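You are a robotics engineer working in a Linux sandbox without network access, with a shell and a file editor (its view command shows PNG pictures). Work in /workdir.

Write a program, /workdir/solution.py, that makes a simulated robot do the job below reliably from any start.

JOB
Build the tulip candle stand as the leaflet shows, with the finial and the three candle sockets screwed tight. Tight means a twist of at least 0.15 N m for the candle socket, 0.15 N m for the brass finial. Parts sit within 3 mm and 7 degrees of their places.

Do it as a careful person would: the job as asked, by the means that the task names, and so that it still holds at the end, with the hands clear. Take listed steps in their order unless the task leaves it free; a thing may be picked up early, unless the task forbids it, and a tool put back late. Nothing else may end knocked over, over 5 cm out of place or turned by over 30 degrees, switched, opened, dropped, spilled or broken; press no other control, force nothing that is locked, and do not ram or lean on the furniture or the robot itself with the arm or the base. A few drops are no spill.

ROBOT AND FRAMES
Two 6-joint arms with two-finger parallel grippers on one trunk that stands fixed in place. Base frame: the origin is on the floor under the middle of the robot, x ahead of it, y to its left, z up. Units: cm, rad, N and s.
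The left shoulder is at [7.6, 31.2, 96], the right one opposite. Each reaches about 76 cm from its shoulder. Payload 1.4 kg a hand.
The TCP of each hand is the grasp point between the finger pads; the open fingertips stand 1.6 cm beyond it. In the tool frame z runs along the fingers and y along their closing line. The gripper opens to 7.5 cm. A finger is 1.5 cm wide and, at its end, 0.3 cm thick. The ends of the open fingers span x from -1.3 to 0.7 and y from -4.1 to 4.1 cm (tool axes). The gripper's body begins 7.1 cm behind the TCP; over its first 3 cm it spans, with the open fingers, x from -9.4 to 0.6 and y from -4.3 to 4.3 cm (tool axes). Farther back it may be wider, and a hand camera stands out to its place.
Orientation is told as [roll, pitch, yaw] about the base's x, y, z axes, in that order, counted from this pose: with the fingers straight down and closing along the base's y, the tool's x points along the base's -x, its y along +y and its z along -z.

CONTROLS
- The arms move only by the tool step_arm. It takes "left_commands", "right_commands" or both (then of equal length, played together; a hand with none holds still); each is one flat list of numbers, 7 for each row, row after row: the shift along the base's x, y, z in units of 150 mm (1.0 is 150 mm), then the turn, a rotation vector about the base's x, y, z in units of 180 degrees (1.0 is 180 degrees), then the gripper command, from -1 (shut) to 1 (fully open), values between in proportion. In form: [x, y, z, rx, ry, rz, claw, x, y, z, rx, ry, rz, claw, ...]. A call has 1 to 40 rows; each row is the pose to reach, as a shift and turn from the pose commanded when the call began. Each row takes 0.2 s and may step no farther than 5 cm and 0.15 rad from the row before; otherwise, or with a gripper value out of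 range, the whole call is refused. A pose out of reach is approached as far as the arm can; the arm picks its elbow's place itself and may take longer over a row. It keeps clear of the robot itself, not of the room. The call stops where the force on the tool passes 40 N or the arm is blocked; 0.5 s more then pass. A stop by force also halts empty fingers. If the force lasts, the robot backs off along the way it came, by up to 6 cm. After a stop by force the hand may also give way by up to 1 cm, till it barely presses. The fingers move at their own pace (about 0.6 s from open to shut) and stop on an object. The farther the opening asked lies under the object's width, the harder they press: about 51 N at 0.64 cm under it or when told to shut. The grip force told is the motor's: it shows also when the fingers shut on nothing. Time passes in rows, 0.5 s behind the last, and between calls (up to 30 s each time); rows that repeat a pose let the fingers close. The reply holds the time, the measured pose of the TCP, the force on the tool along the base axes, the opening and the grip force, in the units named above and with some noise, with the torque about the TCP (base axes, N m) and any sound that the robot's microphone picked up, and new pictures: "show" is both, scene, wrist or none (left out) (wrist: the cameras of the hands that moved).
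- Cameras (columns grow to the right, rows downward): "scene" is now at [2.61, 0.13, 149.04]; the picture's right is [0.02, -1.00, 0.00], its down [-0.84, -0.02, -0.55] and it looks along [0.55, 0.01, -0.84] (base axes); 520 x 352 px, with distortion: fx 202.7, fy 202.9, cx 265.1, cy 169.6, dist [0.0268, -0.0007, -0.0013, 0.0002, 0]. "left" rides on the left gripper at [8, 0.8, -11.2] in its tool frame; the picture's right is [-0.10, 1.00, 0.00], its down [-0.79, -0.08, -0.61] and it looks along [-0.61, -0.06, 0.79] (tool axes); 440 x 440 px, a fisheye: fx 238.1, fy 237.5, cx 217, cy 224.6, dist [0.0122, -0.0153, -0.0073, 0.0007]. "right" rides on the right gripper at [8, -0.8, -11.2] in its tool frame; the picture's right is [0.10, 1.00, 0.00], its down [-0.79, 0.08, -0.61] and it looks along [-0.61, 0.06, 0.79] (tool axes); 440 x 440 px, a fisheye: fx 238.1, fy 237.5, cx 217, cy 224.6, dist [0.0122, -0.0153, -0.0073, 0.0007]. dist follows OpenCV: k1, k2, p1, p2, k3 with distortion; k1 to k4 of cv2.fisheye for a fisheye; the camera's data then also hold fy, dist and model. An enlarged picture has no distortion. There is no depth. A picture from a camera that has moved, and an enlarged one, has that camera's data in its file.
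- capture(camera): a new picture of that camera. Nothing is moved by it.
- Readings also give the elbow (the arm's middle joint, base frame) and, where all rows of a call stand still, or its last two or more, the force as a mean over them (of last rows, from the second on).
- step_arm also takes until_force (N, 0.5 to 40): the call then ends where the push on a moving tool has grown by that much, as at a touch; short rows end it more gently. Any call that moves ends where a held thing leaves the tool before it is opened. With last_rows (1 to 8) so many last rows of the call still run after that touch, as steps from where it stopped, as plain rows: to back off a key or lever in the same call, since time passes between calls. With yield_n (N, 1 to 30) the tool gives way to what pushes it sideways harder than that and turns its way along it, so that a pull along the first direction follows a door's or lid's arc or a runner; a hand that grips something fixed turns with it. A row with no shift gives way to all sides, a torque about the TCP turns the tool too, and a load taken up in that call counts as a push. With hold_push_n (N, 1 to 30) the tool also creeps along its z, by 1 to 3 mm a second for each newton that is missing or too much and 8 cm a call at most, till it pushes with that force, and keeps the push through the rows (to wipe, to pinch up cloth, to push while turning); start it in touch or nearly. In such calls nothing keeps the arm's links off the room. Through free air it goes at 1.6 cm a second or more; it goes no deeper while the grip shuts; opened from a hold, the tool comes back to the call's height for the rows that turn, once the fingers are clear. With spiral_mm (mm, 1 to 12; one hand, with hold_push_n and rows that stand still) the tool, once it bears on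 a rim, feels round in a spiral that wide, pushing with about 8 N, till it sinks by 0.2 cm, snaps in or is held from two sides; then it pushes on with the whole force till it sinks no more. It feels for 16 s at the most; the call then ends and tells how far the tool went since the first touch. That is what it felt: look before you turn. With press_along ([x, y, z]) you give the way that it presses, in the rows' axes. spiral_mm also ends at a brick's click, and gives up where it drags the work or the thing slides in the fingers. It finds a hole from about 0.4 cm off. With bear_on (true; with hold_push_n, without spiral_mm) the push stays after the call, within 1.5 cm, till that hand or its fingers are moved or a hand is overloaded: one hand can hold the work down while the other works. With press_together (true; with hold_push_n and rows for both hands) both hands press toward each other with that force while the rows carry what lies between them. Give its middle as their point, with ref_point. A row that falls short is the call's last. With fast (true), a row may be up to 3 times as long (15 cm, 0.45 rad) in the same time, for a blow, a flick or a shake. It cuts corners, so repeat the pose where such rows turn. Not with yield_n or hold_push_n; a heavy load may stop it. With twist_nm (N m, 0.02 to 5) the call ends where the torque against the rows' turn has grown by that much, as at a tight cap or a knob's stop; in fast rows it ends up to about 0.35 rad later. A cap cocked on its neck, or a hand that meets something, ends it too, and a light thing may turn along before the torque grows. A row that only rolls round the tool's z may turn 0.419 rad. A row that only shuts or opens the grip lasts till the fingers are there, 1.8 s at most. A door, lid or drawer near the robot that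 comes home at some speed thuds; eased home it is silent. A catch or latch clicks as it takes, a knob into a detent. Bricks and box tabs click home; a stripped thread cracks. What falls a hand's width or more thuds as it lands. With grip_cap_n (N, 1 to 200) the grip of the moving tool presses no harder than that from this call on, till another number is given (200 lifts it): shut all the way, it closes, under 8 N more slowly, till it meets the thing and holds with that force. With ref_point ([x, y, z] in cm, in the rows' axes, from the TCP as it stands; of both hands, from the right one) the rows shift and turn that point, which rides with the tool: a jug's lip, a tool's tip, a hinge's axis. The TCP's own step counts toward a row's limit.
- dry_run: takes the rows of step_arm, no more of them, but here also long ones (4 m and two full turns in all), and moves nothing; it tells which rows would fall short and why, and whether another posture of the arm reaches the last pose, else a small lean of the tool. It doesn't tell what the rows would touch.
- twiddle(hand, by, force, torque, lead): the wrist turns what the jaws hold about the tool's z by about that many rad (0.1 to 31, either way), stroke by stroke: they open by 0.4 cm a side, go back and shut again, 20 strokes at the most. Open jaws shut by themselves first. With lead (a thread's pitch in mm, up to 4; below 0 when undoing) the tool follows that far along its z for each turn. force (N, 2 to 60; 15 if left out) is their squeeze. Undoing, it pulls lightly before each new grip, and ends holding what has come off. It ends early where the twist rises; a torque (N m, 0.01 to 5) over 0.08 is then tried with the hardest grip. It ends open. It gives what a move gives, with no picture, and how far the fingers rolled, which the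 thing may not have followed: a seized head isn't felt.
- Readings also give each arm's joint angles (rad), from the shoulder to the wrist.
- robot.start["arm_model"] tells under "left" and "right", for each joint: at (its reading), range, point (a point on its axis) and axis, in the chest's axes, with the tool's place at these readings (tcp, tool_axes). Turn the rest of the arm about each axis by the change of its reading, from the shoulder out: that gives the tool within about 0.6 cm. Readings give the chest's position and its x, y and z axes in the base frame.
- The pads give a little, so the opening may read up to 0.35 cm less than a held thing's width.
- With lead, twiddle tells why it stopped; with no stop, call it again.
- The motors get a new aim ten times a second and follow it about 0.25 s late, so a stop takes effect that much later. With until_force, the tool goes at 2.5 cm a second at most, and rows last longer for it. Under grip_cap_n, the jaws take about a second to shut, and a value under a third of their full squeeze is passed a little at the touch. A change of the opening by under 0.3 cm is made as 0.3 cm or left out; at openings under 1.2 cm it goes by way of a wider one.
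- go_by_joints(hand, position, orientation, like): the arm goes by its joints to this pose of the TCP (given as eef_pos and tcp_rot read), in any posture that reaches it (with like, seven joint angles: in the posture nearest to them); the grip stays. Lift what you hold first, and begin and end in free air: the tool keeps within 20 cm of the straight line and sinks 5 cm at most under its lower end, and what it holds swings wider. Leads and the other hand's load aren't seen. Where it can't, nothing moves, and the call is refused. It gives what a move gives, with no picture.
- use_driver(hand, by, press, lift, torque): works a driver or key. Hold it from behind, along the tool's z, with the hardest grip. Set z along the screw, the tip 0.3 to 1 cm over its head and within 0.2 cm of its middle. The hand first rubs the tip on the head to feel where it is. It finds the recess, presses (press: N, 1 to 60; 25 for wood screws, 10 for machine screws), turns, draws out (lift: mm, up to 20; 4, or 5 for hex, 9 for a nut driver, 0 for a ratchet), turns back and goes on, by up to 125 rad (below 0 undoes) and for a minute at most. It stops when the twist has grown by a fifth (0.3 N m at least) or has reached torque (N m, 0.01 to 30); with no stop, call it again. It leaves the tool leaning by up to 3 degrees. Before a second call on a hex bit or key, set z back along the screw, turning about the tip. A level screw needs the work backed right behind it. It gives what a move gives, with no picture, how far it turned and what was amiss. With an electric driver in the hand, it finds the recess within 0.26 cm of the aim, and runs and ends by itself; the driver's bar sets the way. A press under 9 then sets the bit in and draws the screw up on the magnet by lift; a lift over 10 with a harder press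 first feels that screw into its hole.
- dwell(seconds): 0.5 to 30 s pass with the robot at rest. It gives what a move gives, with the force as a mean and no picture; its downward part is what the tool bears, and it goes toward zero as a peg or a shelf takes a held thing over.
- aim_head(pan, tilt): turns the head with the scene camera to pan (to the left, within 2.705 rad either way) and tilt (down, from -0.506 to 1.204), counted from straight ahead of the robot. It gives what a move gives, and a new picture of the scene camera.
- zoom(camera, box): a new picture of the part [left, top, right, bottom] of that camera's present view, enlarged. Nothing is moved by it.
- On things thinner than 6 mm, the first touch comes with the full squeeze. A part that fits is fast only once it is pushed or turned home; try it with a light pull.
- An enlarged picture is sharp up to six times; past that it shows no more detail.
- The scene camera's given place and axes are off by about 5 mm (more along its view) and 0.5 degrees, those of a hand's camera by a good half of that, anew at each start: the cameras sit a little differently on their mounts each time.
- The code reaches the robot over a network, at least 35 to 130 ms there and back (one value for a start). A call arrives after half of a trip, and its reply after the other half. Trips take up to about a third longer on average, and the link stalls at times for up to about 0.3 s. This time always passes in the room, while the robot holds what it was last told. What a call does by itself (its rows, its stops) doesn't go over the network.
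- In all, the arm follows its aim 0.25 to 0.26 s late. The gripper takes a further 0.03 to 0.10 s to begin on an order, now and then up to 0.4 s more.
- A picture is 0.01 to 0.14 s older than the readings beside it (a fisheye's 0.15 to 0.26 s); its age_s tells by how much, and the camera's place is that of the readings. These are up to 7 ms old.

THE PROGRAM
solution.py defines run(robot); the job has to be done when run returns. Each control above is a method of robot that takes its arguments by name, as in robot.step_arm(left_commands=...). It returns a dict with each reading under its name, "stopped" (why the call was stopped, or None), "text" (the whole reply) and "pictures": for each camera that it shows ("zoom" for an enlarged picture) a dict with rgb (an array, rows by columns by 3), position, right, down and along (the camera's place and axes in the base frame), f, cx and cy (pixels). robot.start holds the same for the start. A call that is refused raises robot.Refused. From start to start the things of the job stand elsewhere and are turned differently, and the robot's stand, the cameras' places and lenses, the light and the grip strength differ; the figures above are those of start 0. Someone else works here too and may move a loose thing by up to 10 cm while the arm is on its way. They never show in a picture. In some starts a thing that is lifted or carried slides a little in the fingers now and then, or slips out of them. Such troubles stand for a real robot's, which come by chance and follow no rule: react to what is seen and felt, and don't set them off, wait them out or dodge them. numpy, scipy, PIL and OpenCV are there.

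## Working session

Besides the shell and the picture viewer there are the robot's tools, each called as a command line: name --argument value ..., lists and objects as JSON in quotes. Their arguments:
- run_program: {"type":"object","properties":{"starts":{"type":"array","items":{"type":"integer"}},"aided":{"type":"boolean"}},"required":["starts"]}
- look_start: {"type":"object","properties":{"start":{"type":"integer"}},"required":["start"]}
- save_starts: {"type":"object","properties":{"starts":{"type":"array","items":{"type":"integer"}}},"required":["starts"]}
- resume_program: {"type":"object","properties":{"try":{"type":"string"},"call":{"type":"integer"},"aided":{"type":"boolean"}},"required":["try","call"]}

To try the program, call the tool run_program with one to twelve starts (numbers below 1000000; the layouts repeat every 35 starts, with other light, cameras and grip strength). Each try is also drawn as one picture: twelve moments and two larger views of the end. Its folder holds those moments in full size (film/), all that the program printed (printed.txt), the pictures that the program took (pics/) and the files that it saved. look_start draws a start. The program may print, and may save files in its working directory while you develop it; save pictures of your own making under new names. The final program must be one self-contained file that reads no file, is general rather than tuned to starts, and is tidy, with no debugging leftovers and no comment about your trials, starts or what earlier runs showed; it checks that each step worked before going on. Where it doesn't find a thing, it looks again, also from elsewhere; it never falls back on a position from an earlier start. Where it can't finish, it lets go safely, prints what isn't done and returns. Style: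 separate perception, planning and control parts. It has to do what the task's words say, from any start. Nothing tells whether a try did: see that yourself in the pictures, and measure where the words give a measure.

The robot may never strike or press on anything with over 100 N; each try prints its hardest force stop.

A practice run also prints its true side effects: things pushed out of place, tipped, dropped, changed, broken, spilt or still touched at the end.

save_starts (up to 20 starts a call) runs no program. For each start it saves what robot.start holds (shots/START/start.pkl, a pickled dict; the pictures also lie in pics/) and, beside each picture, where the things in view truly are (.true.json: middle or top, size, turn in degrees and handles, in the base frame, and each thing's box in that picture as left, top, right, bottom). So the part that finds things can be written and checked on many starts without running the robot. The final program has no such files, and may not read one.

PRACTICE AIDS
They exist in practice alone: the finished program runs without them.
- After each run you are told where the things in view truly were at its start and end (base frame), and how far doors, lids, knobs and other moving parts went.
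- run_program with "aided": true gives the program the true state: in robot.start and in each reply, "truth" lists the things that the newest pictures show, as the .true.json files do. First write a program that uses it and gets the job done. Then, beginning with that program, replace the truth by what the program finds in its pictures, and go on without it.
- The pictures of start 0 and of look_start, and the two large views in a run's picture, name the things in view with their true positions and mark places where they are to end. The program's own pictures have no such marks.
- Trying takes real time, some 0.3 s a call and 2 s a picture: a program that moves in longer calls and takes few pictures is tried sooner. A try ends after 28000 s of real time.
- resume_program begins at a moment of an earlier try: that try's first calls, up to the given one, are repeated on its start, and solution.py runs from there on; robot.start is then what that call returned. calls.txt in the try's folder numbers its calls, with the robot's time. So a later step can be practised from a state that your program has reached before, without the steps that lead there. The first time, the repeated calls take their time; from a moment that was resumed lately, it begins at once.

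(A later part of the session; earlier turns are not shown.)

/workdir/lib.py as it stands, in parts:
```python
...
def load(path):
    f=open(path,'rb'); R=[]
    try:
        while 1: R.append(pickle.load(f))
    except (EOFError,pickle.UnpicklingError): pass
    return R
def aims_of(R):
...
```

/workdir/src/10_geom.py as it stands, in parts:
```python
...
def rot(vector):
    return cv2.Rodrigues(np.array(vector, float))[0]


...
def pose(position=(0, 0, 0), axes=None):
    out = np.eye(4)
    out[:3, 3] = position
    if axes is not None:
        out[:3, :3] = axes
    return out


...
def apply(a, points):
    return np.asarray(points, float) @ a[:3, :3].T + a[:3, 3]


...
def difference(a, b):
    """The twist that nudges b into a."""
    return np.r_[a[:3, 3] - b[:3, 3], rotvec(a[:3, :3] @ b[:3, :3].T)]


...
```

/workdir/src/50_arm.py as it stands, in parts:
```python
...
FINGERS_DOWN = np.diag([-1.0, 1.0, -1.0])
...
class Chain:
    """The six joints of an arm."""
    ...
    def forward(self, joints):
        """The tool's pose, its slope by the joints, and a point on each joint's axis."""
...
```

run_program --starts '[2,7]' --aided true

```text
start 2: the program ran to its end; ended at 168 s after 93 calls; force stops 0; side effects: laleh base is still touched; picture: runs/010_start2/film.png
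truly, at the start (base frame, cm): candle stand foot middle [55.0, -0.5, 81.9], turned -97.0 degrees; wax pan middle [40.6, -26.4, 75.1], turned -90.0 degrees; short candle middle [41.7, 22.5, 77.7], turned -89.0 degrees; red tulip glass middle [40.6, -35.7, 79.1], turned -90.0 degrees; brass branch middle [58.7, 31.8, 77.0], turned -89.0 degrees; brass branch middle [50.1, 31.7, 77.0], turned -89.0 degrees; wax pan middle [49.2, -26.4, 75.1], turned -90.0 degrees; short candle middle [50.2, 22.6, 77.7], turned -89.0 degrees; red tulip glass middle [57.8, -35.6, 79.1], turned -90.0 degrees; red tulip glass middle [49.2, -35.7, 79.1], turned -90.0 degrees; wax pan middle [57.8, -26.3, 75.1], turned -90.0 degrees; short candle middle [58.8, 22.8, 77.7], turned -89.0 degrees; brass branch middle [41.5, 31.6, 77.0], turned -89.0 degrees; locking disc middle [53.3, 16.2, 75.1], turned -89.0 degrees; candle socket middle [40.5, -18.7, 75.9], turned -90.0 degrees; candle socket middle [49.1, -18.7, 75.9], turned -90.0 degrees
truly, at the end (base frame, cm): candle stand foot middle [59.7, 3.8, 81.9], turned -97.0 degrees; wax pan middle [40.6, -26.4, 75.1], turned -90.0 degrees; short candle middle [41.7, 22.5, 77.7], turned -89.0 degrees; red tulip glass middle [40.6, -35.7, 79.1], turned -90.0 degrees; brass branch middle [58.7, 31.8, 77.0], turned -89.0 degrees; brass branch middle [50.1, 31.7, 77.0], turned -89.0 degrees; wax pan middle [49.2, -26.4, 75.1], turned -90.0 degrees; short candle middle [50.2, 22.6, 77.7], turned -89.0 degrees; red tulip glass middle [57.8, -35.6, 79.1], turned -90.0 degrees; red tulip glass middle [49.2, -35.7, 79.1], turned -90.0 degrees; wax pan middle [57.8, -26.3, 75.1], turned -90.0 degrees; short candle middle [58.8, 22.8, 77.7], turned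 -89.0 degrees; brass branch middle [41.5, 31.6, 77.0], turned -89.0 degrees; locking disc middle [53.3, 16.2, 75.1], turned -89.0 degrees; candle socket middle [40.5, -18.7, 75.9], turned -90.0 degrees; candle socket middle [49.1, -18.7, 75.9], turned -90.0 degrees
.3]
   ramp1 q   25.3   36.2   31.7  -23.5   31.5   31.4 | lag  -4.3 -15.2 -10.7   2.5 -10.5 -10.4 | f [ 0.  -0.6 -0.1]
   ramp2 q   14.3   23.2   16.7  -10.0   18.0   17.4 | lag  -5.3 -14.2  -7.7   1.0  -9.0  -8.4 | f [ 3.  -0.4 -0.9]
   ramp4 q    1.3   13.0    6.1    0.9    4.0    7.9 | lag  -4.3 -16.0  -9.1   2.1  -7.0 -10.9 | f [ 0.   0.2 -0.7]
   ramp8 q  -12.0   -2.8   -6.4   12.1  -10.2   -6.5 | lag  -3.0 -12.2  -8.6   2.9  -4.8  -8.5 | f [ 2.5 -1.4 -0.2]
  dwell1 q  -12.0   -2.6   -7.2   12.6  -10.2   -6.5 | lag  -3.0 -12.4  -7.8   2.4  -4.8  -8.5 | f [ 1.12 -0.46 -0.46]
 dwell10 q  -12.5   -4.0   -7.6   12.4   -9.9   -7.3 | lag  -2.5 -11.0  -7.4   2.6  -5.1  -7.7 | f [ 1.05 -0.36 -0.52]
  dither q   -4.6   -4.3   -1.5    6.4   -3.7   -2.2 | lag   1.6   1.3  -1.5  -3.4   0.7  -0.8 | f [ 0.8 -0.6  0. ]
  dither q   10.9    9.0   12.5   -8.2   13.1   11.7 | lag  -1.9  -0.0  -3.5  -0.8  -4.1  -2.7 | f [-1.3 -0.2 -0.5]
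  dither q   20.8   22.4   24.4  -19.5   19.6   20.1 | lag   0.2  -1.4  -3.4  -1.5   1.4   0.9 | f [ 0.  -0.2 -0.1]
  dither q    9.1    9.7   12.8   -8.6    8.4    5.9 | lag  -0.1  -0.7  -3.8  -0.4   0.6   3.1 | f [ 1.5 -0.1 -0.1]
  dither q   -4.2   -4.4   -0.7    3.8   -2.9   -5.6 | lag   1.2   1.4  -2.3  -0.8  -0.1   2.6 | f [-2.5 -0.4 -1.1]
  dither q  -14.5  -11.3   -8.9   12.5  -13.7  -15.5 | lag  -0.5  -3.7  -6.1   2.5  -1.3   0.5 | f [ 0.2  0.  -0.7]
  #1 calib (0.7s): right 0.80/176 d3.9; foot 0.31/602 d75.8
  #2 calib (0.4s): right 0.67/101 d0.1; foot 0.26/573 d0.8
  #3 calib (0.4s): right 0.61/146 d0.2; foot 0.23/541 d4.6
  #4 calib (0.6s): left 0.73/176 d6.3; foot 0.41/592 d48.6
  #5 calib (0.3s): left 0.60/114 d0.3; foot 0.37/554 d0.7
  #6 calib (0.4s): left 0.61/151 d0.4; foot 0.42/553 d4.1
  #7 over foot (0.4s): left 0.70/142 d0.3; foot 0.45/462 d5.4
  #8 at foot (0.4s): left 0.64/163 d0.0; foot 0.50/409 d1.5
   err [ 0.02  3.   -0.86  0.58  0.62  0.02]
   err [-0.89  2.15 -0.6   0.36  0.01  0.4 ]
   8 [ 0.51 -0.12  2.05 -0.16 -0.3   0.11] [-5.7  3.6 -7.9] lag [  3.02 -35.46 -51.96 -75.23   4.69  -1.92]
   10 [ 0.93 -0.35  3.38 -0.17 -0.32  0.17] [-2.5  1.7 -9.5] lag [   5.88  -51.36  -51.95 -103.67    6.85   -3.69]
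   [call 91 stopped: stopped in row 5 (left hand): the arm was blocked; the commanded pose is now the measured one]
   the left arm was stopped in row 5 (left hand): the arm was blocked; the commanded pose is now the measured one [ 0.  -0.7 -0.7]
   [ 0.69 -0.14 -0.63]
  truth [([59.7, 3.8, 81.9], -97.0, 0)]

start 7: the program ran to its end; ended at 184 s after 111 calls; force stops 0; side effects: laleh base is still touched; picture: runs/010_start7/film.png
truly, at the start (base frame, cm): candle stand foot middle [41.4, -2.8, 81.9], turned -90.0 degrees; wax pan middle [26.8, -30.3, 75.1], turned -86.0 degrees; short candle middle [26.9, 23.6, 77.7], turned -85.0 degrees; red tulip glass middle [27.4, -39.6, 79.1], turned -86.0 degrees; brass branch middle [43.3, 34.0, 77.0], turned -85.0 degrees; brass branch middle [34.7, 33.3, 77.0], turned -85.0 degrees; wax pan middle [35.4, -29.7, 75.1], turned -86.0 degrees; short candle middle [35.5, 24.3, 77.7], turned -85.0 degrees; red tulip glass middle [44.5, -38.5, 79.1], turned -86.0 degrees; red tulip glass middle [36.0, -39.0, 79.1], turned -86.0 degrees; wax pan middle [43.9, -29.2, 75.1], turned -86.0 degrees; short candle middle [44.0, 25.0, 77.7], turned -85.0 degrees; brass branch middle [26.2, 32.6, 77.0], turned -85.0 degrees; locking disc middle [39.0, 18.1, 75.1], turned -85.0 degrees; candle socket middle [26.3, -22.6, 75.9], turned -86.0 degrees; candle socket middle [34.9, -22.1, 75.9], turned -86.0 degrees
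truly, at the end (base frame, cm): candle stand foot middle [32.0, -6.1, 81.9], turned -91.0 degrees; wax pan middle [26.8, -30.3, 75.1], turned -86.0 degrees; short candle middle [26.9, 23.6, 77.7], turned -85.0 degrees; red tulip glass middle [27.4, -39.6, 79.1], turned -86.0 degrees; brass branch middle [43.3, 34.0, 77.0], turned -85.0 degrees; brass branch middle [34.7, 33.3, 77.0], turned -85.0 degrees; wax pan middle [35.4, -29.7, 75.1], turned -86.0 degrees; short candle middle [35.5, 24.3, 77.7], turned -85.0 degrees; red tulip glass middle [44.5, -38.5, 79.1], turned -86.0 degrees; red tulip glass middle [36.0, -39.0, 79.1], turned -86.0 degrees; wax pan middle [43.9, -29.2, 75.1], turned -86.0 degrees; short candle middle [44.0, 25.0, 77.7], turned -85.0 degrees; brass branch middle [26.2, 32.6, 77.0], turned -85.0 degrees; locking disc middle [39.0, 18.1, 75.1], turned -85.0 degrees; candle socket middle [26.3, -22.6, 75.9], turned -86.0 degrees; candle socket middle [34.9, -22.1, 75.9], turned -86.0 degrees
1.3 -0.5  0.1]
  #1 calib (0.7s): right 0.83/176 d2.8; foot 0.49/586 d18.5
  #2 calib (0.2s): right 0.74/132 d0.2; foot 0.64/547 d0.8
  #3 calib (0.4s): right 0.64/145 d0.4; foot 0.61/541 d4.5
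  #4 calib (0.6s): left 0.73/176 d5.1; foot 0.49/593 d11.6
  #5 calib (0.2s): left 0.65/126 d0.2; foot 0.63/550 d0.5
  #6 calib (0.4s): left 0.61/146 d0.2; foot 0.63/534 d4.3
  #7 over foot (0.4s): left 0.59/139 d0.0; foot 0.68/475 d0.5
  #8 at foot (0.4s): left 0.55/159 d0.0; foot 0.70/486 d0.9
   err [ 0.57 -0.12  0.4   0.11 -0.13  0.29]
   8 [-0.07 -1.14  1.25 -0.22 -0.13  0.  ] [-0.6  1.2 -3.4] lag [ -2.89 -31.15 -24.57 -79.04 -15.97   3.47]
   10 [ 0.63 -0.53  1.43 -0.3  -0.18 -0.06] [ 0.6 -0.8 -6. ] lag [ -0.89 -41.51 -32.8  -82.91 -12.46  -6.07]
   11 [ 0.31 -0.85  1.56 -0.32 -0.19 -0.08] [ 0.1  0.7 -7.3] lag [  3.52 -48.22 -36.92 -92.11 -14.36  -5.95]
   12 [ 0.29 -1.14  1.64 -0.4  -0.23 -0.08] [ 0.3 -0.7 -9.4] lag [   3.52  -52.94  -41.03 -101.31  -16.25   -5.83]
   13 [ 0.28 -1.34  1.84 -0.4  -0.23 -0.08] [ -0.2  -0.1 -10.6] lag [   3.52  -58.65  -45.15 -110.51  -18.14   -5.71]
   drag 1 [-11.03  -6.42   3.37  -0.43  -1.46   0.38] [ 3.7 -0.2 -8.2]
  truth [([40.5, -3.2, 82.0], -90.0, 1)]
   drag 2 [-31.45 -13.54   3.15  -0.79  -1.09   0.56] [  5.   -1.6 -10.3]
  truth [([38.5, -4.0, 82.0], -90.0, 1)]
   drag 3 [-51.13 -19.28   2.83  -0.85  -0.97   0.66] [  4.6  -0.1 -10.1]
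  truth [([36.5, -4.6, 82.0], -91.0, 1)]
   drag 4 [-69.37 -23.23   3.32  -0.36  -1.34   0.81] [ 4.3 -1.5 -9.3]
  truth [([34.8, -5.0, 82.0], -90.0, 1)]
   drag 5 [-98.79 -34.65   2.35  -0.85   0.25  -1.  ] [ 3.  -2.2 -9.2]
  truth [([31.6, -6.3, 81.9], -92.0, 0)]
   14 [-97.52 -33.73   2.47  -0.97  -0.01  -0.62] [  0.32  -3.04 -10.91] lag [  -9.56  -78.51  -41.1  -124.57    7.74    8.  ]
  truth [([31.6, -6.3, 81.9], -92.0, 0)]
   15 [-97.43 -33.74   2.27  -0.88   0.06  -0.59] [ -0.35  -1.9  -11.07] lag [ -10.16  -62.58  -46.74 -131.32    3.24   -4.08]
  truth [([31.6, -6.3, 81.9], -92.0, 0)]
   16 [-97.24 -33.85   2.47  -0.98   0.    -0.59] [ -0.61  -1.42 -11.13] lag [ -10.04  -67.78  -48.47 -144.45    2.39   -5.87]
  truth [([31.6, -6.3, 81.9], -92.0, 0)]
   17 [-95.4  -32.47   2.47  -0.9   -0.12  -0.43] [  0.37  -1.07 -12.82] lag [  -5.71  -73.86  -53.6  -149.17   -0.94   -5.58]
  truth [([31.8, -6.2, 81.9], -92.0, 0)]
   18 [-94.73 -32.53   2.86  -0.99  -0.19   0.17] [  0.88  -1.02 -13.63] lag [  -3.17  -78.9   -58.1  -161.81   -6.47    4.41]
  truth [([32.0, -6.1, 81.9], -91.0, 0)]
```

```bash
cd /workdir && head -68 runs/010_start2/printed.txt | cut -c1-125
```

```text
   start q   -2.3   -9.9   10.3   -1.1   -7.8   -6.5 | lag   2.3   9.9 -10.3   1.1   7.8   6.5 | f [-1.   0.2  0.5]
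  step+1 q    2.0   -9.8   12.1   -5.2   -8.1   -6.6 | lag   0.5  12.3  -9.6   2.7  10.6   9.1 | f [-0.5  0.3 -0.8]
  step+1 q    3.0   -8.7   10.6   -4.7   -7.6   -5.6 | lag   2.0  13.7  -5.6  -0.3  12.6  10.6 | f [ 0.6  1.1 -0.6]
  step+1 q    4.5   -2.5   10.6   -4.9   -1.8   -4.2 | lag   3.0  10.0  -3.1  -2.6   9.3  11.7 | f [-1.1  0.6  0. ]
  step+1 q    6.2   -2.9   11.0   -6.5   -0.4   -3.1 | lag   3.8  12.9  -1.0  -3.5  10.4  13.1 | f [-1.2  0.8  0.2]
  step+1 q    8.2   -2.1    9.9  -11.2    0.6   -1.3 | lag   4.3  14.6   2.6  -1.3  11.9  13.8 | f [-0.1  0.6  0.3]
  step+1 q   13.2    1.0   13.3  -13.5   10.8    9.9 | lag   1.8  14.0   1.7  -1.5   4.2   5.1 | f [-0.5  0.   0.4]
  step+1 q   14.8    2.5   10.7  -11.3   10.8   10.6 | lag   2.7  15.0   6.8  -6.2   6.7   6.9 | f [-0.1 -0.3  0.8]
  step+1 q   17.0    5.0   17.2  -16.7   11.9   11.3 | lag   3.0  15.0   2.8  -3.3   8.1   8.7 | f [-0.2  0.1  0.7]
  step+1 q   18.6    8.2   20.8  -23.3   12.7   12.8 | lag   3.9  14.3   1.7   0.8   9.8   9.7 | f [-0.1  0.   0.9]
  step+1 q   22.4   13.4   19.5  -20.9   19.0   15.4 | lag   2.6  11.6   5.5  -4.1   6.0   9.6 | f [0.1 0.4 1.5]
  step+1 q   23.8   13.3   21.3  -22.3   19.6   16.7 | lag   3.7  14.2   6.2  -5.2   7.9  10.8 | f [0.1 0.9 0.6]
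  step+1 q   25.2   15.1   25.8  -26.4   19.7   18.3 | lag   4.8  14.9   4.2  -3.6  10.3  11.7 | f [-0.2  0.1  1.9]
  step+1 q   25.8   20.6   26.4  -29.9   18.1   17.5 | lag   6.7  11.9   6.1  -2.6  14.4  15.0 | f [-0.4 -0.5  1. ]
  step+1 q   31.2   24.7   32.1  -33.4   27.2   25.1 | lag   3.8  10.3   2.9  -1.6   7.8   9.9 | f [-0.6  0.7  1.2]
  step+1 q   31.9   24.8   32.9  -34.4   26.6   27.4 | lag   5.6  12.7   4.6  -3.1  10.9  10.1 | f [-0.3  0.4  0.5]
  step+1 q   36.8   30.0   37.6  -39.2   34.8   32.6 | lag   3.2  10.0   2.4  -0.8   5.2   7.4 | f [ 1.1 -0.2  0.4]
  step-1 q   36.0   29.9   37.8  -39.4   34.4   31.9 | lag   1.5   7.6  -0.3   1.9   3.1   5.6 | f [-1.6  0.5  0.2]
  step-1 q   36.8   31.4   34.0  -32.5   35.4   33.4 | lag  -1.8   3.6   1.0  -2.5  -0.4   1.6 | f [-0.7  0.9 -0.8]
  step-1 q   34.1   30.0   36.0  -35.2   35.7   32.4 | lag  -1.6   2.5  -3.5   2.7  -3.2   0.1 | f [-0.8 -0.9 -0.7]
  step-1 q   33.0   29.9   35.6  -33.0   34.6   31.8 | lag  -3.0   0.1  -5.6   3.0  -4.6  -1.8 | f [-1.3  0.1 -0.6]
  step-1 q   33.2   31.1   33.0  -28.0   35.6   32.5 | lag  -5.7  -3.6  -5.5   0.5  -8.1  -5.0 | f [-2.1 -0.4 -1.2]
  step-1 q   26.9   30.4   33.2  -28.0   27.8   31.3 | lag  -1.9  -5.4  -8.2   3.0  -2.8  -6.3 | f [-1.1  0.1 -0.9]
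  step-1 q   27.6   29.9   28.6  -24.7   28.7   31.6 | lag  -5.1  -7.4  -6.1   2.2  -6.2  -9.1 | f [-1.  -0.4 -1.5]
  step-1 q   23.4   30.1   25.7  -20.5   27.1   30.0 | lag  -3.4 -10.1  -5.7   0.5  -7.1 -10.0 | f [-0.8  0.8 -1.6]
  step-1 q   23.5   29.9   25.2  -19.4   28.2   26.6 | lag  -6.0 -12.4  -7.7   1.9 -10.7  -9.1 | f [ 0.7 -0.3 -1.2]
  step-1 q   22.9   29.4   25.0  -19.0   27.4   26.9 | lag  -7.9 -14.4 -10.0   4.0 -12.4 -11.9 | f [-1.4 -0.7 -0.9]
  step-1 q   14.6   28.4   22.0  -15.7   16.7   18.6 | lag  -2.1 -15.9  -9.5   3.2  -4.2  -6.1 | f [-0.7 -0.8 -1.1]
  step-1 q   14.1   28.6   19.5  -11.5   15.8   18.4 | lag  -4.1 -18.6  -9.5   1.5  -5.8  -8.4 | f [-0.5 -0.4 -1. ]
  step-1 q   11.8   25.0   16.7  -10.6   15.4   13.7 | lag  -4.3 -17.5  -9.2   3.1  -7.9  -6.2 | f [-0.2  0.3 -1.3]
  step-1 q   11.6   20.9   14.8   -7.3   14.0   13.1 | lag  -6.6 -15.9  -9.8   2.3  -9.0  -8.1 | f [ 0.   0.2 -1.2]
  step-1 q    8.2   20.8    9.5   -4.3   13.1    9.7 | lag  -5.7 -18.3  -7.0   1.8 -10.6  -7.2 | f [-0.7  0.9 -1. ]
  step-1 q    4.0   15.5    6.2    0.2    3.7    8.8 | lag  -4.0 -15.5  -6.2  -0.2  -3.7  -8.8 | f [ 0.9 -0.1 -0.7]
  step-1 q    0.8   16.4    4.5    0.4    1.3    4.1 | lag  -3.3 -18.9  -7.0   2.1  -3.8  -6.6 | f [-0.4 -0.2 -1. ]
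  step-1 q   -2.0   14.9    0.5    3.5    0.6    1.4 | lag  -3.0 -19.9  -5.5   1.5  -5.6  -6.4 | f [ 0.1 -1.1 -0.9]
  step-1 q   -2.2    8.1   -1.1    6.6    1.0   -1.5 | lag  -5.3 -15.6  -6.4   0.9  -8.5  -6.0 | f [ 1.5 -0.4 -0.7]
  step-1 q   -5.2    7.8   -2.3    7.7   -0.4   -4.2 | lag  -4.8 -17.8  -7.7   2.3  -9.6  -5.8 | f [ 0.3 -1.  -0.5]
  step-1 q   -5.8    6.2   -4.0    8.4   -2.0   -5.1 | lag  -6.7 -18.7  -8.5   4.1 -10.5  -7.4 | f [ 0.3 -1.  -0.8]
  step-1 q  -13.3   -0.3   -7.8   12.4  -12.4   -9.1 | lag  -1.7 -14.7  -7.2   2.6  -2.6  -5.9 | f [ 0.2  0.3 -1.2]
    turn q   20.8   15.7   19.3  -24.8   19.7   18.9 | lag   4.2   9.3   5.7  -0.2   5.3   6.1 | f [-0.52  0.3   0.98]
   ramp1 q   35.2   26.4   27.1  -28.9   33.1   32.3 | lag   1.8  10.6   9.9  -8.1   3.9   4.7 | f [0.4 0.6 1.2]
   ramp2 q   46.6   33.7   45.7  -45.0   42.1   40.6 | lag   2.4  15.3   3.3  -4.0   6.9   8.4 | f [-1.9  0.1  0.9]
   ramp4 q   57.3   49.4   51.9  -55.2   49.3   53.0 | lag   3.7  11.6   9.1  -5.8  11.7   8.0 | f [-0.3 -0.4  0.5]
   ramp8 q   69.1   62.1   68.9  -70.8   62.5   63.5 | lag   3.9  10.9   4.1  -2.2  10.5   9.5 | f [-0.8  1.   0.9]
   ramp1 q   79.6   70.3   79.9  -82.7   74.1   75.2 | lag   5.4  14.7   5.1  -2.3  10.9   9.8 | f [0.5 0.8 1.1]
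   ramp2 q   90.8   85.3   89.3  -91.6   83.5   88.3 | lag   6.2  11.7   7.7  -5.4  13.5   8.7 | f [0.  0.  1.7]
   ramp4 q   99.7   95.1  101.3 -105.6   90.2   97.9 | lag   9.3  13.9   7.7  -3.4  18.8  11.1 | f [-0.4  0.6  1.2]
   ramp8 q  115.4  109.7  115.3 -118.4  111.2  112.0 | lag   5.6  11.3   5.7  -2.6   9.8   9.0 | f [-0.1  0.8  0.6]
  dwell1 q  115.3  110.9  113.6 -116.0  110.4  112.2 | lag   5.7  10.1   7.4  -5.0  10.6   8.8 | f [-0.12  0.45  0.74]
 dwell10 q  115.3  111.9  114.3 -115.9  109.8  110.8 | lag   5.7   9.1   6.7  -5.1  11.2  10.2 | f [-0.01  0.3   0.83]
    turn q   84.1  101.6   91.0  -82.9   83.0   83.5 | lag  -3.1 -20.6 -10.0   1.9  -2.0  -2.5 | f [-0.46 -0.4  -2.07]
   ramp1 q   73.5   83.5   76.5  -73.0   76.3   78.8 | lag  -4.5 -14.5  -7.5   4.0  -7.3  -9.8 | f [ 0.6 -0.6 -2.3]
   ramp2 q   60.9   72.2   65.8  -60.3   63.0   65.6 | lag  -3.9 -15.2  -8.8   3.3  -6.0  -8.6 | f [ 0.1 -0.9 -1.6]
   ramp4 q   51.2   62.0   54.7  -46.8   54.7   57.3 | lag  -6.2 -17.0  -9.7   1.8  -9.7 -12.3 | f [ 0.3 -0.7 -1.3]
   ramp8 q   39.5   47.6   41.8  -35.4   42.7   43.9 | lag  -6.5 -14.6  -8.8   2.4  -9.7 -10.9 | f [ 1.6 -1.2 -1.3]
   ramp1 q   25.3   36.2   31.7  -23.5   31.5   31.4 | lag  -4.3 -15.2 -10.7   2.5 -10.5 -10.4 | f [ 0.  -0.6 -0.1]
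   ramp2 q   14.3   23.2   16.7  -10.0   18.0   17.4 | lag  -5.3 -14.2  -7.7   1.0  -9.0  -8.4 | f [ 3.  -0.4 -0.9]
   ramp4 q    1.3   13.0    6.1    0.9    4.0    7.9 | lag  -4.3 -16.0  -9.1   2.1  -7.0 -10.9 | f [ 0.   0.2 -0.7]
   ramp8 q  -12.0   -2.8   -6.4   12.1  -10.2   -6.5 | lag  -3.0 -12.2  -8.6   2.9  -4.8  -8.5 | f [ 2.5 -1.4 -0.2]
  dwell1 q  -12.0   -2.6   -7.2   12.6  -10.2   -6.5 | lag  -3.0 -12.4  -7.8   2.4  -4.8  -8.5 | f [ 1.12 -0.46 -0.46]
 dwell10 q  -12.5   -4.0   -7.6   12.4   -9.9   -7.3 | lag  -2.5 -11.0  -7.4   2.6  -5.1  -7.7 | f [ 1.05 -0.36 -0.52]
  dither q   -4.6   -4.3   -1.5    6.4   -3.7   -2.2 | lag   1.6   1.3  -1.5  -3.4   0.7  -0.8 | f [ 0.8 -0.6  0. ]
  dither q   10.9    9.0   12.5   -8.2   13.1   11.7 | lag  -1.9  -0.0  -3.5  -0.8  -4.1  -2.7 | f [-1.3 -0.2 -0.5]
  dither q   20.8   22.4   24.4  -19.5   19.6   20.1 | lag   0.2  -1.4  -3.4  -1.5   1.4   0.9 | f [ 0.  -0.2 -0.1]
  dither q    9.1    9.7   12.8   -8.6    8.4    5.9 | lag  -0.1  -0.7  -3.8  -0.4   0.6   3.1 | f [ 1.5 -0.1 -0.1]
  dither q   -4.2   -4.4   -0.7    3.8   -2.9   -5.6 | lag   1.2   1.4  -2.3  -0.8  -0.1   2.6 | f [-2.5 -0.4 -1.1]
  dither q  -14.5  -11.3   -8.9   12.5  -13.7  -15.5 | lag  -0.5  -3.7  -6.1   2.5  -1.3   0.5 | f [ 0.2  0.  -0.7]
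  #1 calib (0.7s): right 0.80/176 d3.9; foot 0.31/602 d75.8
```

```bash
cd /workdir && python - <<'E'
from lib import *
R=load('runs/010_start7/rec.pkl')
ch=Chain(R[0][2]['arm_model']['left'],pose(R[0][2]['chest position']))
last=None
for i,s,A,q0,q1,r in aims_of(R):
    if i>62: break
    rd=pose(r['left_eef_pos'],Rotation.from_euler('xyz',r['left_tcp_rot']).as_matrix()@FINGERS_DOWN)
    cmd=ch.forward(A[-1])[0]; d=difference(cmd,rd); Rz=rot(-Z*0.0)
    print('%2d'%i,'lagxyz',' '.join('%5.1f'%v for v in d[:3]*10),'rot',' '.join('%5.1f'%v for v in d[3:]*1e3),'| dq',' '.join('%3.0f'%v for v in (q1-q0)*1e3),'| lag',' '.join('%5.1f'%v for v in (A[-1]-q1)*1e3))
E
```

```text
 4 lagxyz   4.5   0.4   0.3 rot   6.7 -10.5  11.2 | dq   4   2   0   0  -2   0 | lag   1.4   9.3  -9.5 -10.7  13.1   8.5
 5 lagxyz   3.1   0.5  -1.3 rot   8.7  -5.0  11.1 | dq   0   2   0  -7   2   2 | lag   3.9   9.8  -7.0  -6.2  13.6   9.0
 6 lagxyz   2.7  -0.6  -1.0 rot   3.7  -7.0  10.0 | dq   3   5  -1   0   7   1 | lag   3.4   7.3  -3.5  -8.7   9.1  10.5
 7 lagxyz   1.2  -0.5  -2.9 rot   5.1   0.3   9.8 | dq   2   0   1  -5   0   2 | lag   3.9   9.8  -2.0  -6.2  11.6  11.0
 8 lagxyz  -0.5  -0.1  -4.8 rot   7.2  11.0  10.7 | dq   2   0   0  -7   2   2 | lag   4.4  12.3   0.5  -1.7  12.1  11.5
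 9 lagxyz  -0.1  -0.2  -3.1 rot   2.7   5.0   7.0 | dq   5   7   2  -2   8   7 | lag   1.9   7.8   1.0  -2.2   6.6   7.0
10 lagxyz  -0.3   0.1  -4.9 rot   3.8   7.0   7.9 | dq   2   0   0   0   2   2 | lag   2.4  10.3   3.5  -4.8   7.1   7.5
11 lagxyz  -0.8  -0.3  -5.9 rot   5.0   8.9   8.7 | dq   0   0   2  -2   0   0 | lag   4.9  12.8   4.0  -5.3   9.6  10.0
12 lagxyz  -0.9   0.4  -6.5 rot   5.7  12.8   9.5 | dq   5   0   3  -3   2   3 | lag   2.4  15.3   3.5  -4.8  10.1   9.5
13 lagxyz  -1.0  -0.5  -4.1 rot  -0.2   5.3   7.0 | dq   3  12   0  -2   9   4 | lag   1.9   5.8   6.0  -5.3   3.6   8.0
14 lagxyz  -1.4  -0.5  -5.6 rot   2.7   7.7   8.8 | dq   0  -1   0   0   0   1 | lag   4.4   9.3   8.5  -7.8   6.1   9.5
15 lagxyz  -0.3  -0.2  -4.8 rot   2.8   7.2   6.6 | dq   4   0   9  -7   1   4 | lag   2.9  11.8   2.0  -3.3   7.6   8.0
16 lagxyz  -0.4  -0.7  -4.7 rot   7.5   7.1   6.9 | dq   0   3   0   0   0   3 | lag   5.4  11.3   4.5  -5.8  10.1   7.5
17 lagxyz  -1.2  -0.2  -5.6 rot   7.3  10.7   6.2 | dq   3   2   2  -3   0   4 | lag   4.9  11.8   5.0  -5.3  12.6   6.0
18 lagxyz  -0.9  -0.2  -3.9 rot   2.6   5.5   3.6 | dq   6   8   0   0   9   3 | lag   1.4   6.3   7.5  -7.8   6.1   5.5
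19 lagxyz  -1.3  -0.4  -5.4 rot   3.9   7.4   4.4 | dq   1   0   0   0   2   2 | lag   2.9   8.8  10.0 -10.3   6.6   6.0
20 lagxyz  -0.9   0.3  -3.8 rot   2.6   5.5   3.6 | dq  -1   0   0   0   0   0 | lag   1.4   6.3   7.5  -7.8   4.1   3.5
21 lagxyz  -0.6   1.0  -2.4 rot   1.3   3.6   2.8 | dq   1   0   0   0   0   0 | lag  -2.1   3.8   5.0  -5.3   1.6   1.0
22 lagxyz  -0.3   0.8  -0.9 rot   0.0   1.6   2.0 | dq  -3   0   0   0  -2  -2 | lag  -1.6   1.3   2.5  -2.8   1.1   0.5
23 lagxyz  -0.1   1.2   0.4 rot  -0.1  -1.0   0.7 | dq  -2   0   0   0   0   0 | lag  -2.1  -1.2   0.0  -0.3  -1.4  -2.0
24 lagxyz   0.3   1.3   1.9 rot  -1.4  -2.9  -2.1 | dq   0   0   0   0   0   0 | lag  -4.6  -3.7  -2.5   2.2  -3.9  -4.5
25 lagxyz   1.0   1.4   3.2 rot  -2.5  -8.0  -3.4 | dq  -2   0  -2   5   0   0 | lag  -5.1  -6.2  -3.0  -0.3  -6.4  -7.0
26 lagxyz   1.2   1.7   4.6 rot  -3.8 -10.0  -4.3 | dq  -1   0   0   0   0   0 | lag  -6.6  -8.7  -5.5   2.2  -8.9  -9.5
27 lagxyz   1.4   1.9   5.8 rot  -4.1 -11.7  -6.6 | dq   0   0  -2   2   0   0 | lag  -9.1 -11.2  -6.0   2.7 -11.4 -12.0
28 lagxyz   1.9   1.3   6.6 rot  -6.2 -13.9  -3.9 | dq  -6  -1  -1   1  -5  -7 | lag  -5.6 -12.7  -7.5   4.2  -8.9  -7.5
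29 lagxyz   2.2   1.2   8.0 rot  -7.3 -15.9  -6.8 | dq  -1   0   0   0   0  -1 | lag  -7.1 -15.2 -10.0   6.8 -11.4  -9.0
30 lagxyz   1.7   1.2   8.9 rot  -8.3 -15.7  -7.1 | dq  -2   0  -4   2   0  -2 | lag  -7.6 -17.7  -8.5   7.3 -13.9  -9.5
31 lagxyz   0.9   0.5   8.4 rot  -0.5 -17.1  -5.1 | dq  -9   0  -7   5 -12  -5 | lag  -1.1 -20.2  -4.0   4.8  -4.4  -7.0
32 lagxyz   1.0   1.0   8.9 rot  -1.9 -18.1  -3.9 | dq   0  -4  -2   2  -2  -2 | lag  -3.6 -18.7  -4.5   5.3  -4.9  -7.5
33 lagxyz   1.4   0.6   8.3 rot  -3.6 -18.2  -4.8 | dq  -3  -3  -1   3  -2  -4 | lag  -3.1 -18.2  -6.0   4.8  -5.4  -6.0
34 lagxyz   1.5   0.5   8.6 rot  -3.1 -19.8  -1.6 | dq  -2  -2  -2   2  -2  -5 | lag  -3.6 -18.7  -6.5   5.3  -5.9  -3.5
35 lagxyz   2.1   1.0   9.1 rot  -4.2 -21.8  -2.5 | dq   0  -2  -2   4   0   0 | lag  -6.1 -19.2  -7.0   3.8  -8.4  -6.0
36 lagxyz   2.2   1.2   7.0 rot  -4.8 -19.5  -3.4 | dq  -2  -7  -5   8  -1  -2 | lag  -6.6 -14.7  -4.5  -1.7  -9.9  -6.5
37 lagxyz   2.2   1.7   7.0 rot  -7.5 -19.0  -7.8 | dq  -2  -3   0   0   0   0 | lag  -7.1 -14.2  -7.0   0.8 -12.4  -9.0
38 lagxyz   1.3   2.0   7.0 rot  -5.9 -18.1  -1.7 | dq  -1  -2  -5   2  -4  -5 | lag  -8.6 -14.7  -4.5   1.3 -10.9  -6.5
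39 lagxyz   1.7   1.9   8.5 rot  -6.9 -20.2  -4.5 | dq  -2   0  -2   2  -2   0 | lag  -9.1 -17.2  -5.0   1.8 -11.4  -9.0
40 lagxyz   0.7   0.9   6.0 rot  -4.8 -11.9  -3.9 | dq  -7  -7  -2   0  -5  -7 | lag  -4.6 -12.7  -5.5   4.3  -8.9  -4.5
41 lagxyz   0.8   0.3   7.3 rot  -5.8 -14.0  -4.8 | dq  -4   0  -2   0  -2  -2 | lag  -3.1 -15.2  -6.0   6.8  -9.4  -5.0
42 lagxyz  -1.4  -0.3  -7.6 rot   2.6  16.6   5.4 | dq  34   7  32 -31  27  28 | lag   2.9  17.8   2.0  -2.3   3.6   7.0
43 lagxyz  -0.7  -0.4  -4.8 rot   7.6   5.7   5.4 | dq  10  21   9  -7   5  13 | lag   4.9   8.8   5.0  -7.2  10.6   6.0
44 lagxyz  -1.0   0.1  -4.5 rot   0.9   9.6   4.5 | dq  16  10  14 -14  19  14 | lag   0.9  10.8   3.0  -5.2   3.6   4.0
45 lagxyz  -1.5  -0.0  -4.9 rot   9.3   9.6   3.7 | dq   9  13  10 -13   3  12 | lag   3.9   9.8   5.0  -4.3  12.6   4.0
46 lagxyz  -1.7  -0.4  -5.9 rot   5.6   7.6   9.3 | dq  12  12   7  -7  13   5 | lag   3.9   9.8  10.0  -9.2  11.6  11.0
47 lagxyz  -1.4  -0.4  -5.6 rot   4.7   6.1   7.3 | dq  12  10  14 -14  15  12 | lag   3.9  11.8   8.0  -7.2   8.6  11.0
48 lagxyz  -2.2  -0.5  -6.0 rot   5.7   8.0   8.5 | dq  10  13  12 -12  11  11 | lag   5.9  10.7   8.1  -7.3   9.6  11.9
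49 lagxyz  -1.9  -0.5  -5.2 rot   7.0   6.5   9.3 | dq  13  12  12 -12  10  14 | lag   4.9  10.8   8.1  -7.3  11.6  10.0
50 lagxyz  -2.3  -0.2  -5.3 rot   7.9   6.8   6.0 | dq  12  14  11 -10  14  14 | lag   4.9   8.8   9.0  -9.3   9.6   8.0
53 lagxyz   4.1   0.3  10.3 rot  -3.0 -22.3  -2.2 | dq -35 -14 -20  22 -29 -28 | lag  -2.1 -19.2 -13.0   8.7  -1.4  -4.0
54 lagxyz   1.5   0.2   6.3 rot -10.5 -14.0  -3.6 | dq  -9 -16 -22  18  -2 -12 | lag  -5.1 -15.2  -3.0   2.8 -11.4  -4.0
55 lagxyz   2.9   0.8   7.3 rot  -4.6 -15.7  -2.9 | dq -12 -14  -6  10 -18 -11 | lag  -5.1 -13.2  -9.0   4.8  -5.4  -5.0
56 lagxyz   2.6   0.9   7.4 rot  -2.7 -15.8  -6.0 | dq -14 -11 -12  12 -14  -9 | lag  -3.1 -14.2  -9.0   4.7  -3.4  -8.0
57 lagxyz   1.8   0.6   8.6 rot  -8.2 -21.5  -3.9 | dq  -9  -5 -19  16  -5 -14 | lag  -6.1 -21.2  -2.0   0.8 -10.4  -6.0
58 lagxyz   2.1   1.3   7.9 rot  -2.7 -20.0  -2.2 | dq -14 -16 -10  12 -17 -14 | lag  -4.1 -17.2  -4.0   0.8  -5.4  -4.0
59 lagxyz   1.8   1.0   7.8 rot  -7.7 -16.8  -3.8 | dq -10 -14  -7   7  -7 -12 | lag  -6.1 -15.2  -9.0   5.8 -10.4  -4.0
60 lagxyz   2.6   1.4   8.7 rot  -2.5 -19.2  -4.1 | dq -13 -13  -9  12 -16  -9 | lag  -5.1 -14.2 -12.0   5.7  -6.4  -7.0
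61 lagxyz   1.6   1.2   7.0 rot  -5.2 -15.9  -6.8 | dq -12 -13 -16  14  -9 -10 | lag  -5.1 -13.2  -8.0   3.8  -9.4  -9.0
```

```bash
cd /workdir && cat > fr.py <<'E'
from lib import *
import sys
D=[[] for _ in range(6)]
runs=sum([glob.glob('runs/%s_start*/rec.pkl'%n) for n in sys.argv[1:]],[])
for ri,run in enumerate(runs):
    R=load(run)
    ch={s:Chain(R[0][2]['arm_model'][s],pose(R[0][2]['chest position'])) for s in('left','right')}
    stopped=False
    for i,s,A,q0,q1,r in aims_of(R):
        stopped|=bool(r['stopped'])
        if r[s+'_finger_force']>3 or stopped: continue
        tool,J,P=ch[s].forward(q1)
        ax_=J[3:].T; pts=[(P[2],2,1.0),((P[2]+P[3])/2,3,1.0),(P[3],3,0.6),(apply(tool,(0,0,-12)),6,1.2)]
        for j in range(6):
            tau=sum(m*np.dot(np.cross(p-P[j],-Z),ax_[j]) for p,upto,m in pts if j<upto)*0.0981
            k=len(A)-1
            while k>0 and abs(A[-1,j]-A[k,j])<0.035: k-=1
            seg=np.diff(A[k:,j]); d=A[-1,j]-A[k,j]
            if abs(d)>0.035 and (seg*d>=-1e-6).all(): D[j].append((np.sign(d),tau,(A[-1,j]-q1[j])*1e3,ri,s=='left'))
for j in range(6):
    d=np.array(D[j]); w,t,l=d[:,0],d[:,1],d[:,2]
    M=np.c_[np.ones(len(d)),t,w,w*np.abs(t)] if np.ptp(t)>0.05 else np.c_[np.ones(len(d)),w]
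    c=np.linalg.lstsq(M,l,rcond=None)[0]; res=l-M@c
    print(j+1,len(d),'tau',t.min().round(2),t.max().round(2),'coef',c,'sd',res.std().round(2),'by run/arm fr',np.array([np.mean((res*w)[m]) if (m:=(d[:,3]==ri)&(d[:,4]==a)).sum()>3 else np.nan for ri in range(len(runs)) for a in(0,1)]))
E
python fr.py 008 009 010
```

```text
1 56 tau 0.0 0.0 coef [0.07 4.15] sd 2.17 by run/arm fr [  nan   nan   nan   nan -0.42 -0.21  1.1   0.03   nan  0.01   nan -0.84]
2 59 tau 0.78 13.95 coef [ 1.76 -0.43  6.11  0.88] sd 3.86 by run/arm fr [  nan   nan   nan   nan  0.85  1.26 -1.7  -1.04   nan  0.82   nan  0.9 ]
3 60 tau 3.93 6.22 coef [-18.78   3.18  12.63  -0.71] sd 5.08 by run/arm fr [  nan   nan   nan   nan  2.1  -1.39   nan -1.44   nan -0.46   nan  2.56]
4 65 tau 0.02 0.73 coef [-0.58  2.8   5.63  7.03] sd 4.62 by run/arm fr [  nan   nan   nan   nan  1.39 -0.53   nan -2.96   nan  2.93   nan  1.24]
5 54 tau -0.11 0.09 coef [ -0.69  29.36   7.45 -18.15] sd 2.67 by run/arm fr [  nan   nan   nan   nan  0.91  1.25  0.9    nan   nan -1.82   nan -2.83]
6 53 tau -0.05 0.05 coef [ -0.37   9.79   6.74 -12.45] sd 2.77 by run/arm fr [  nan   nan   nan   nan -0.77 -0.91  0.16   nan   nan  0.21   nan  0.27]
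```

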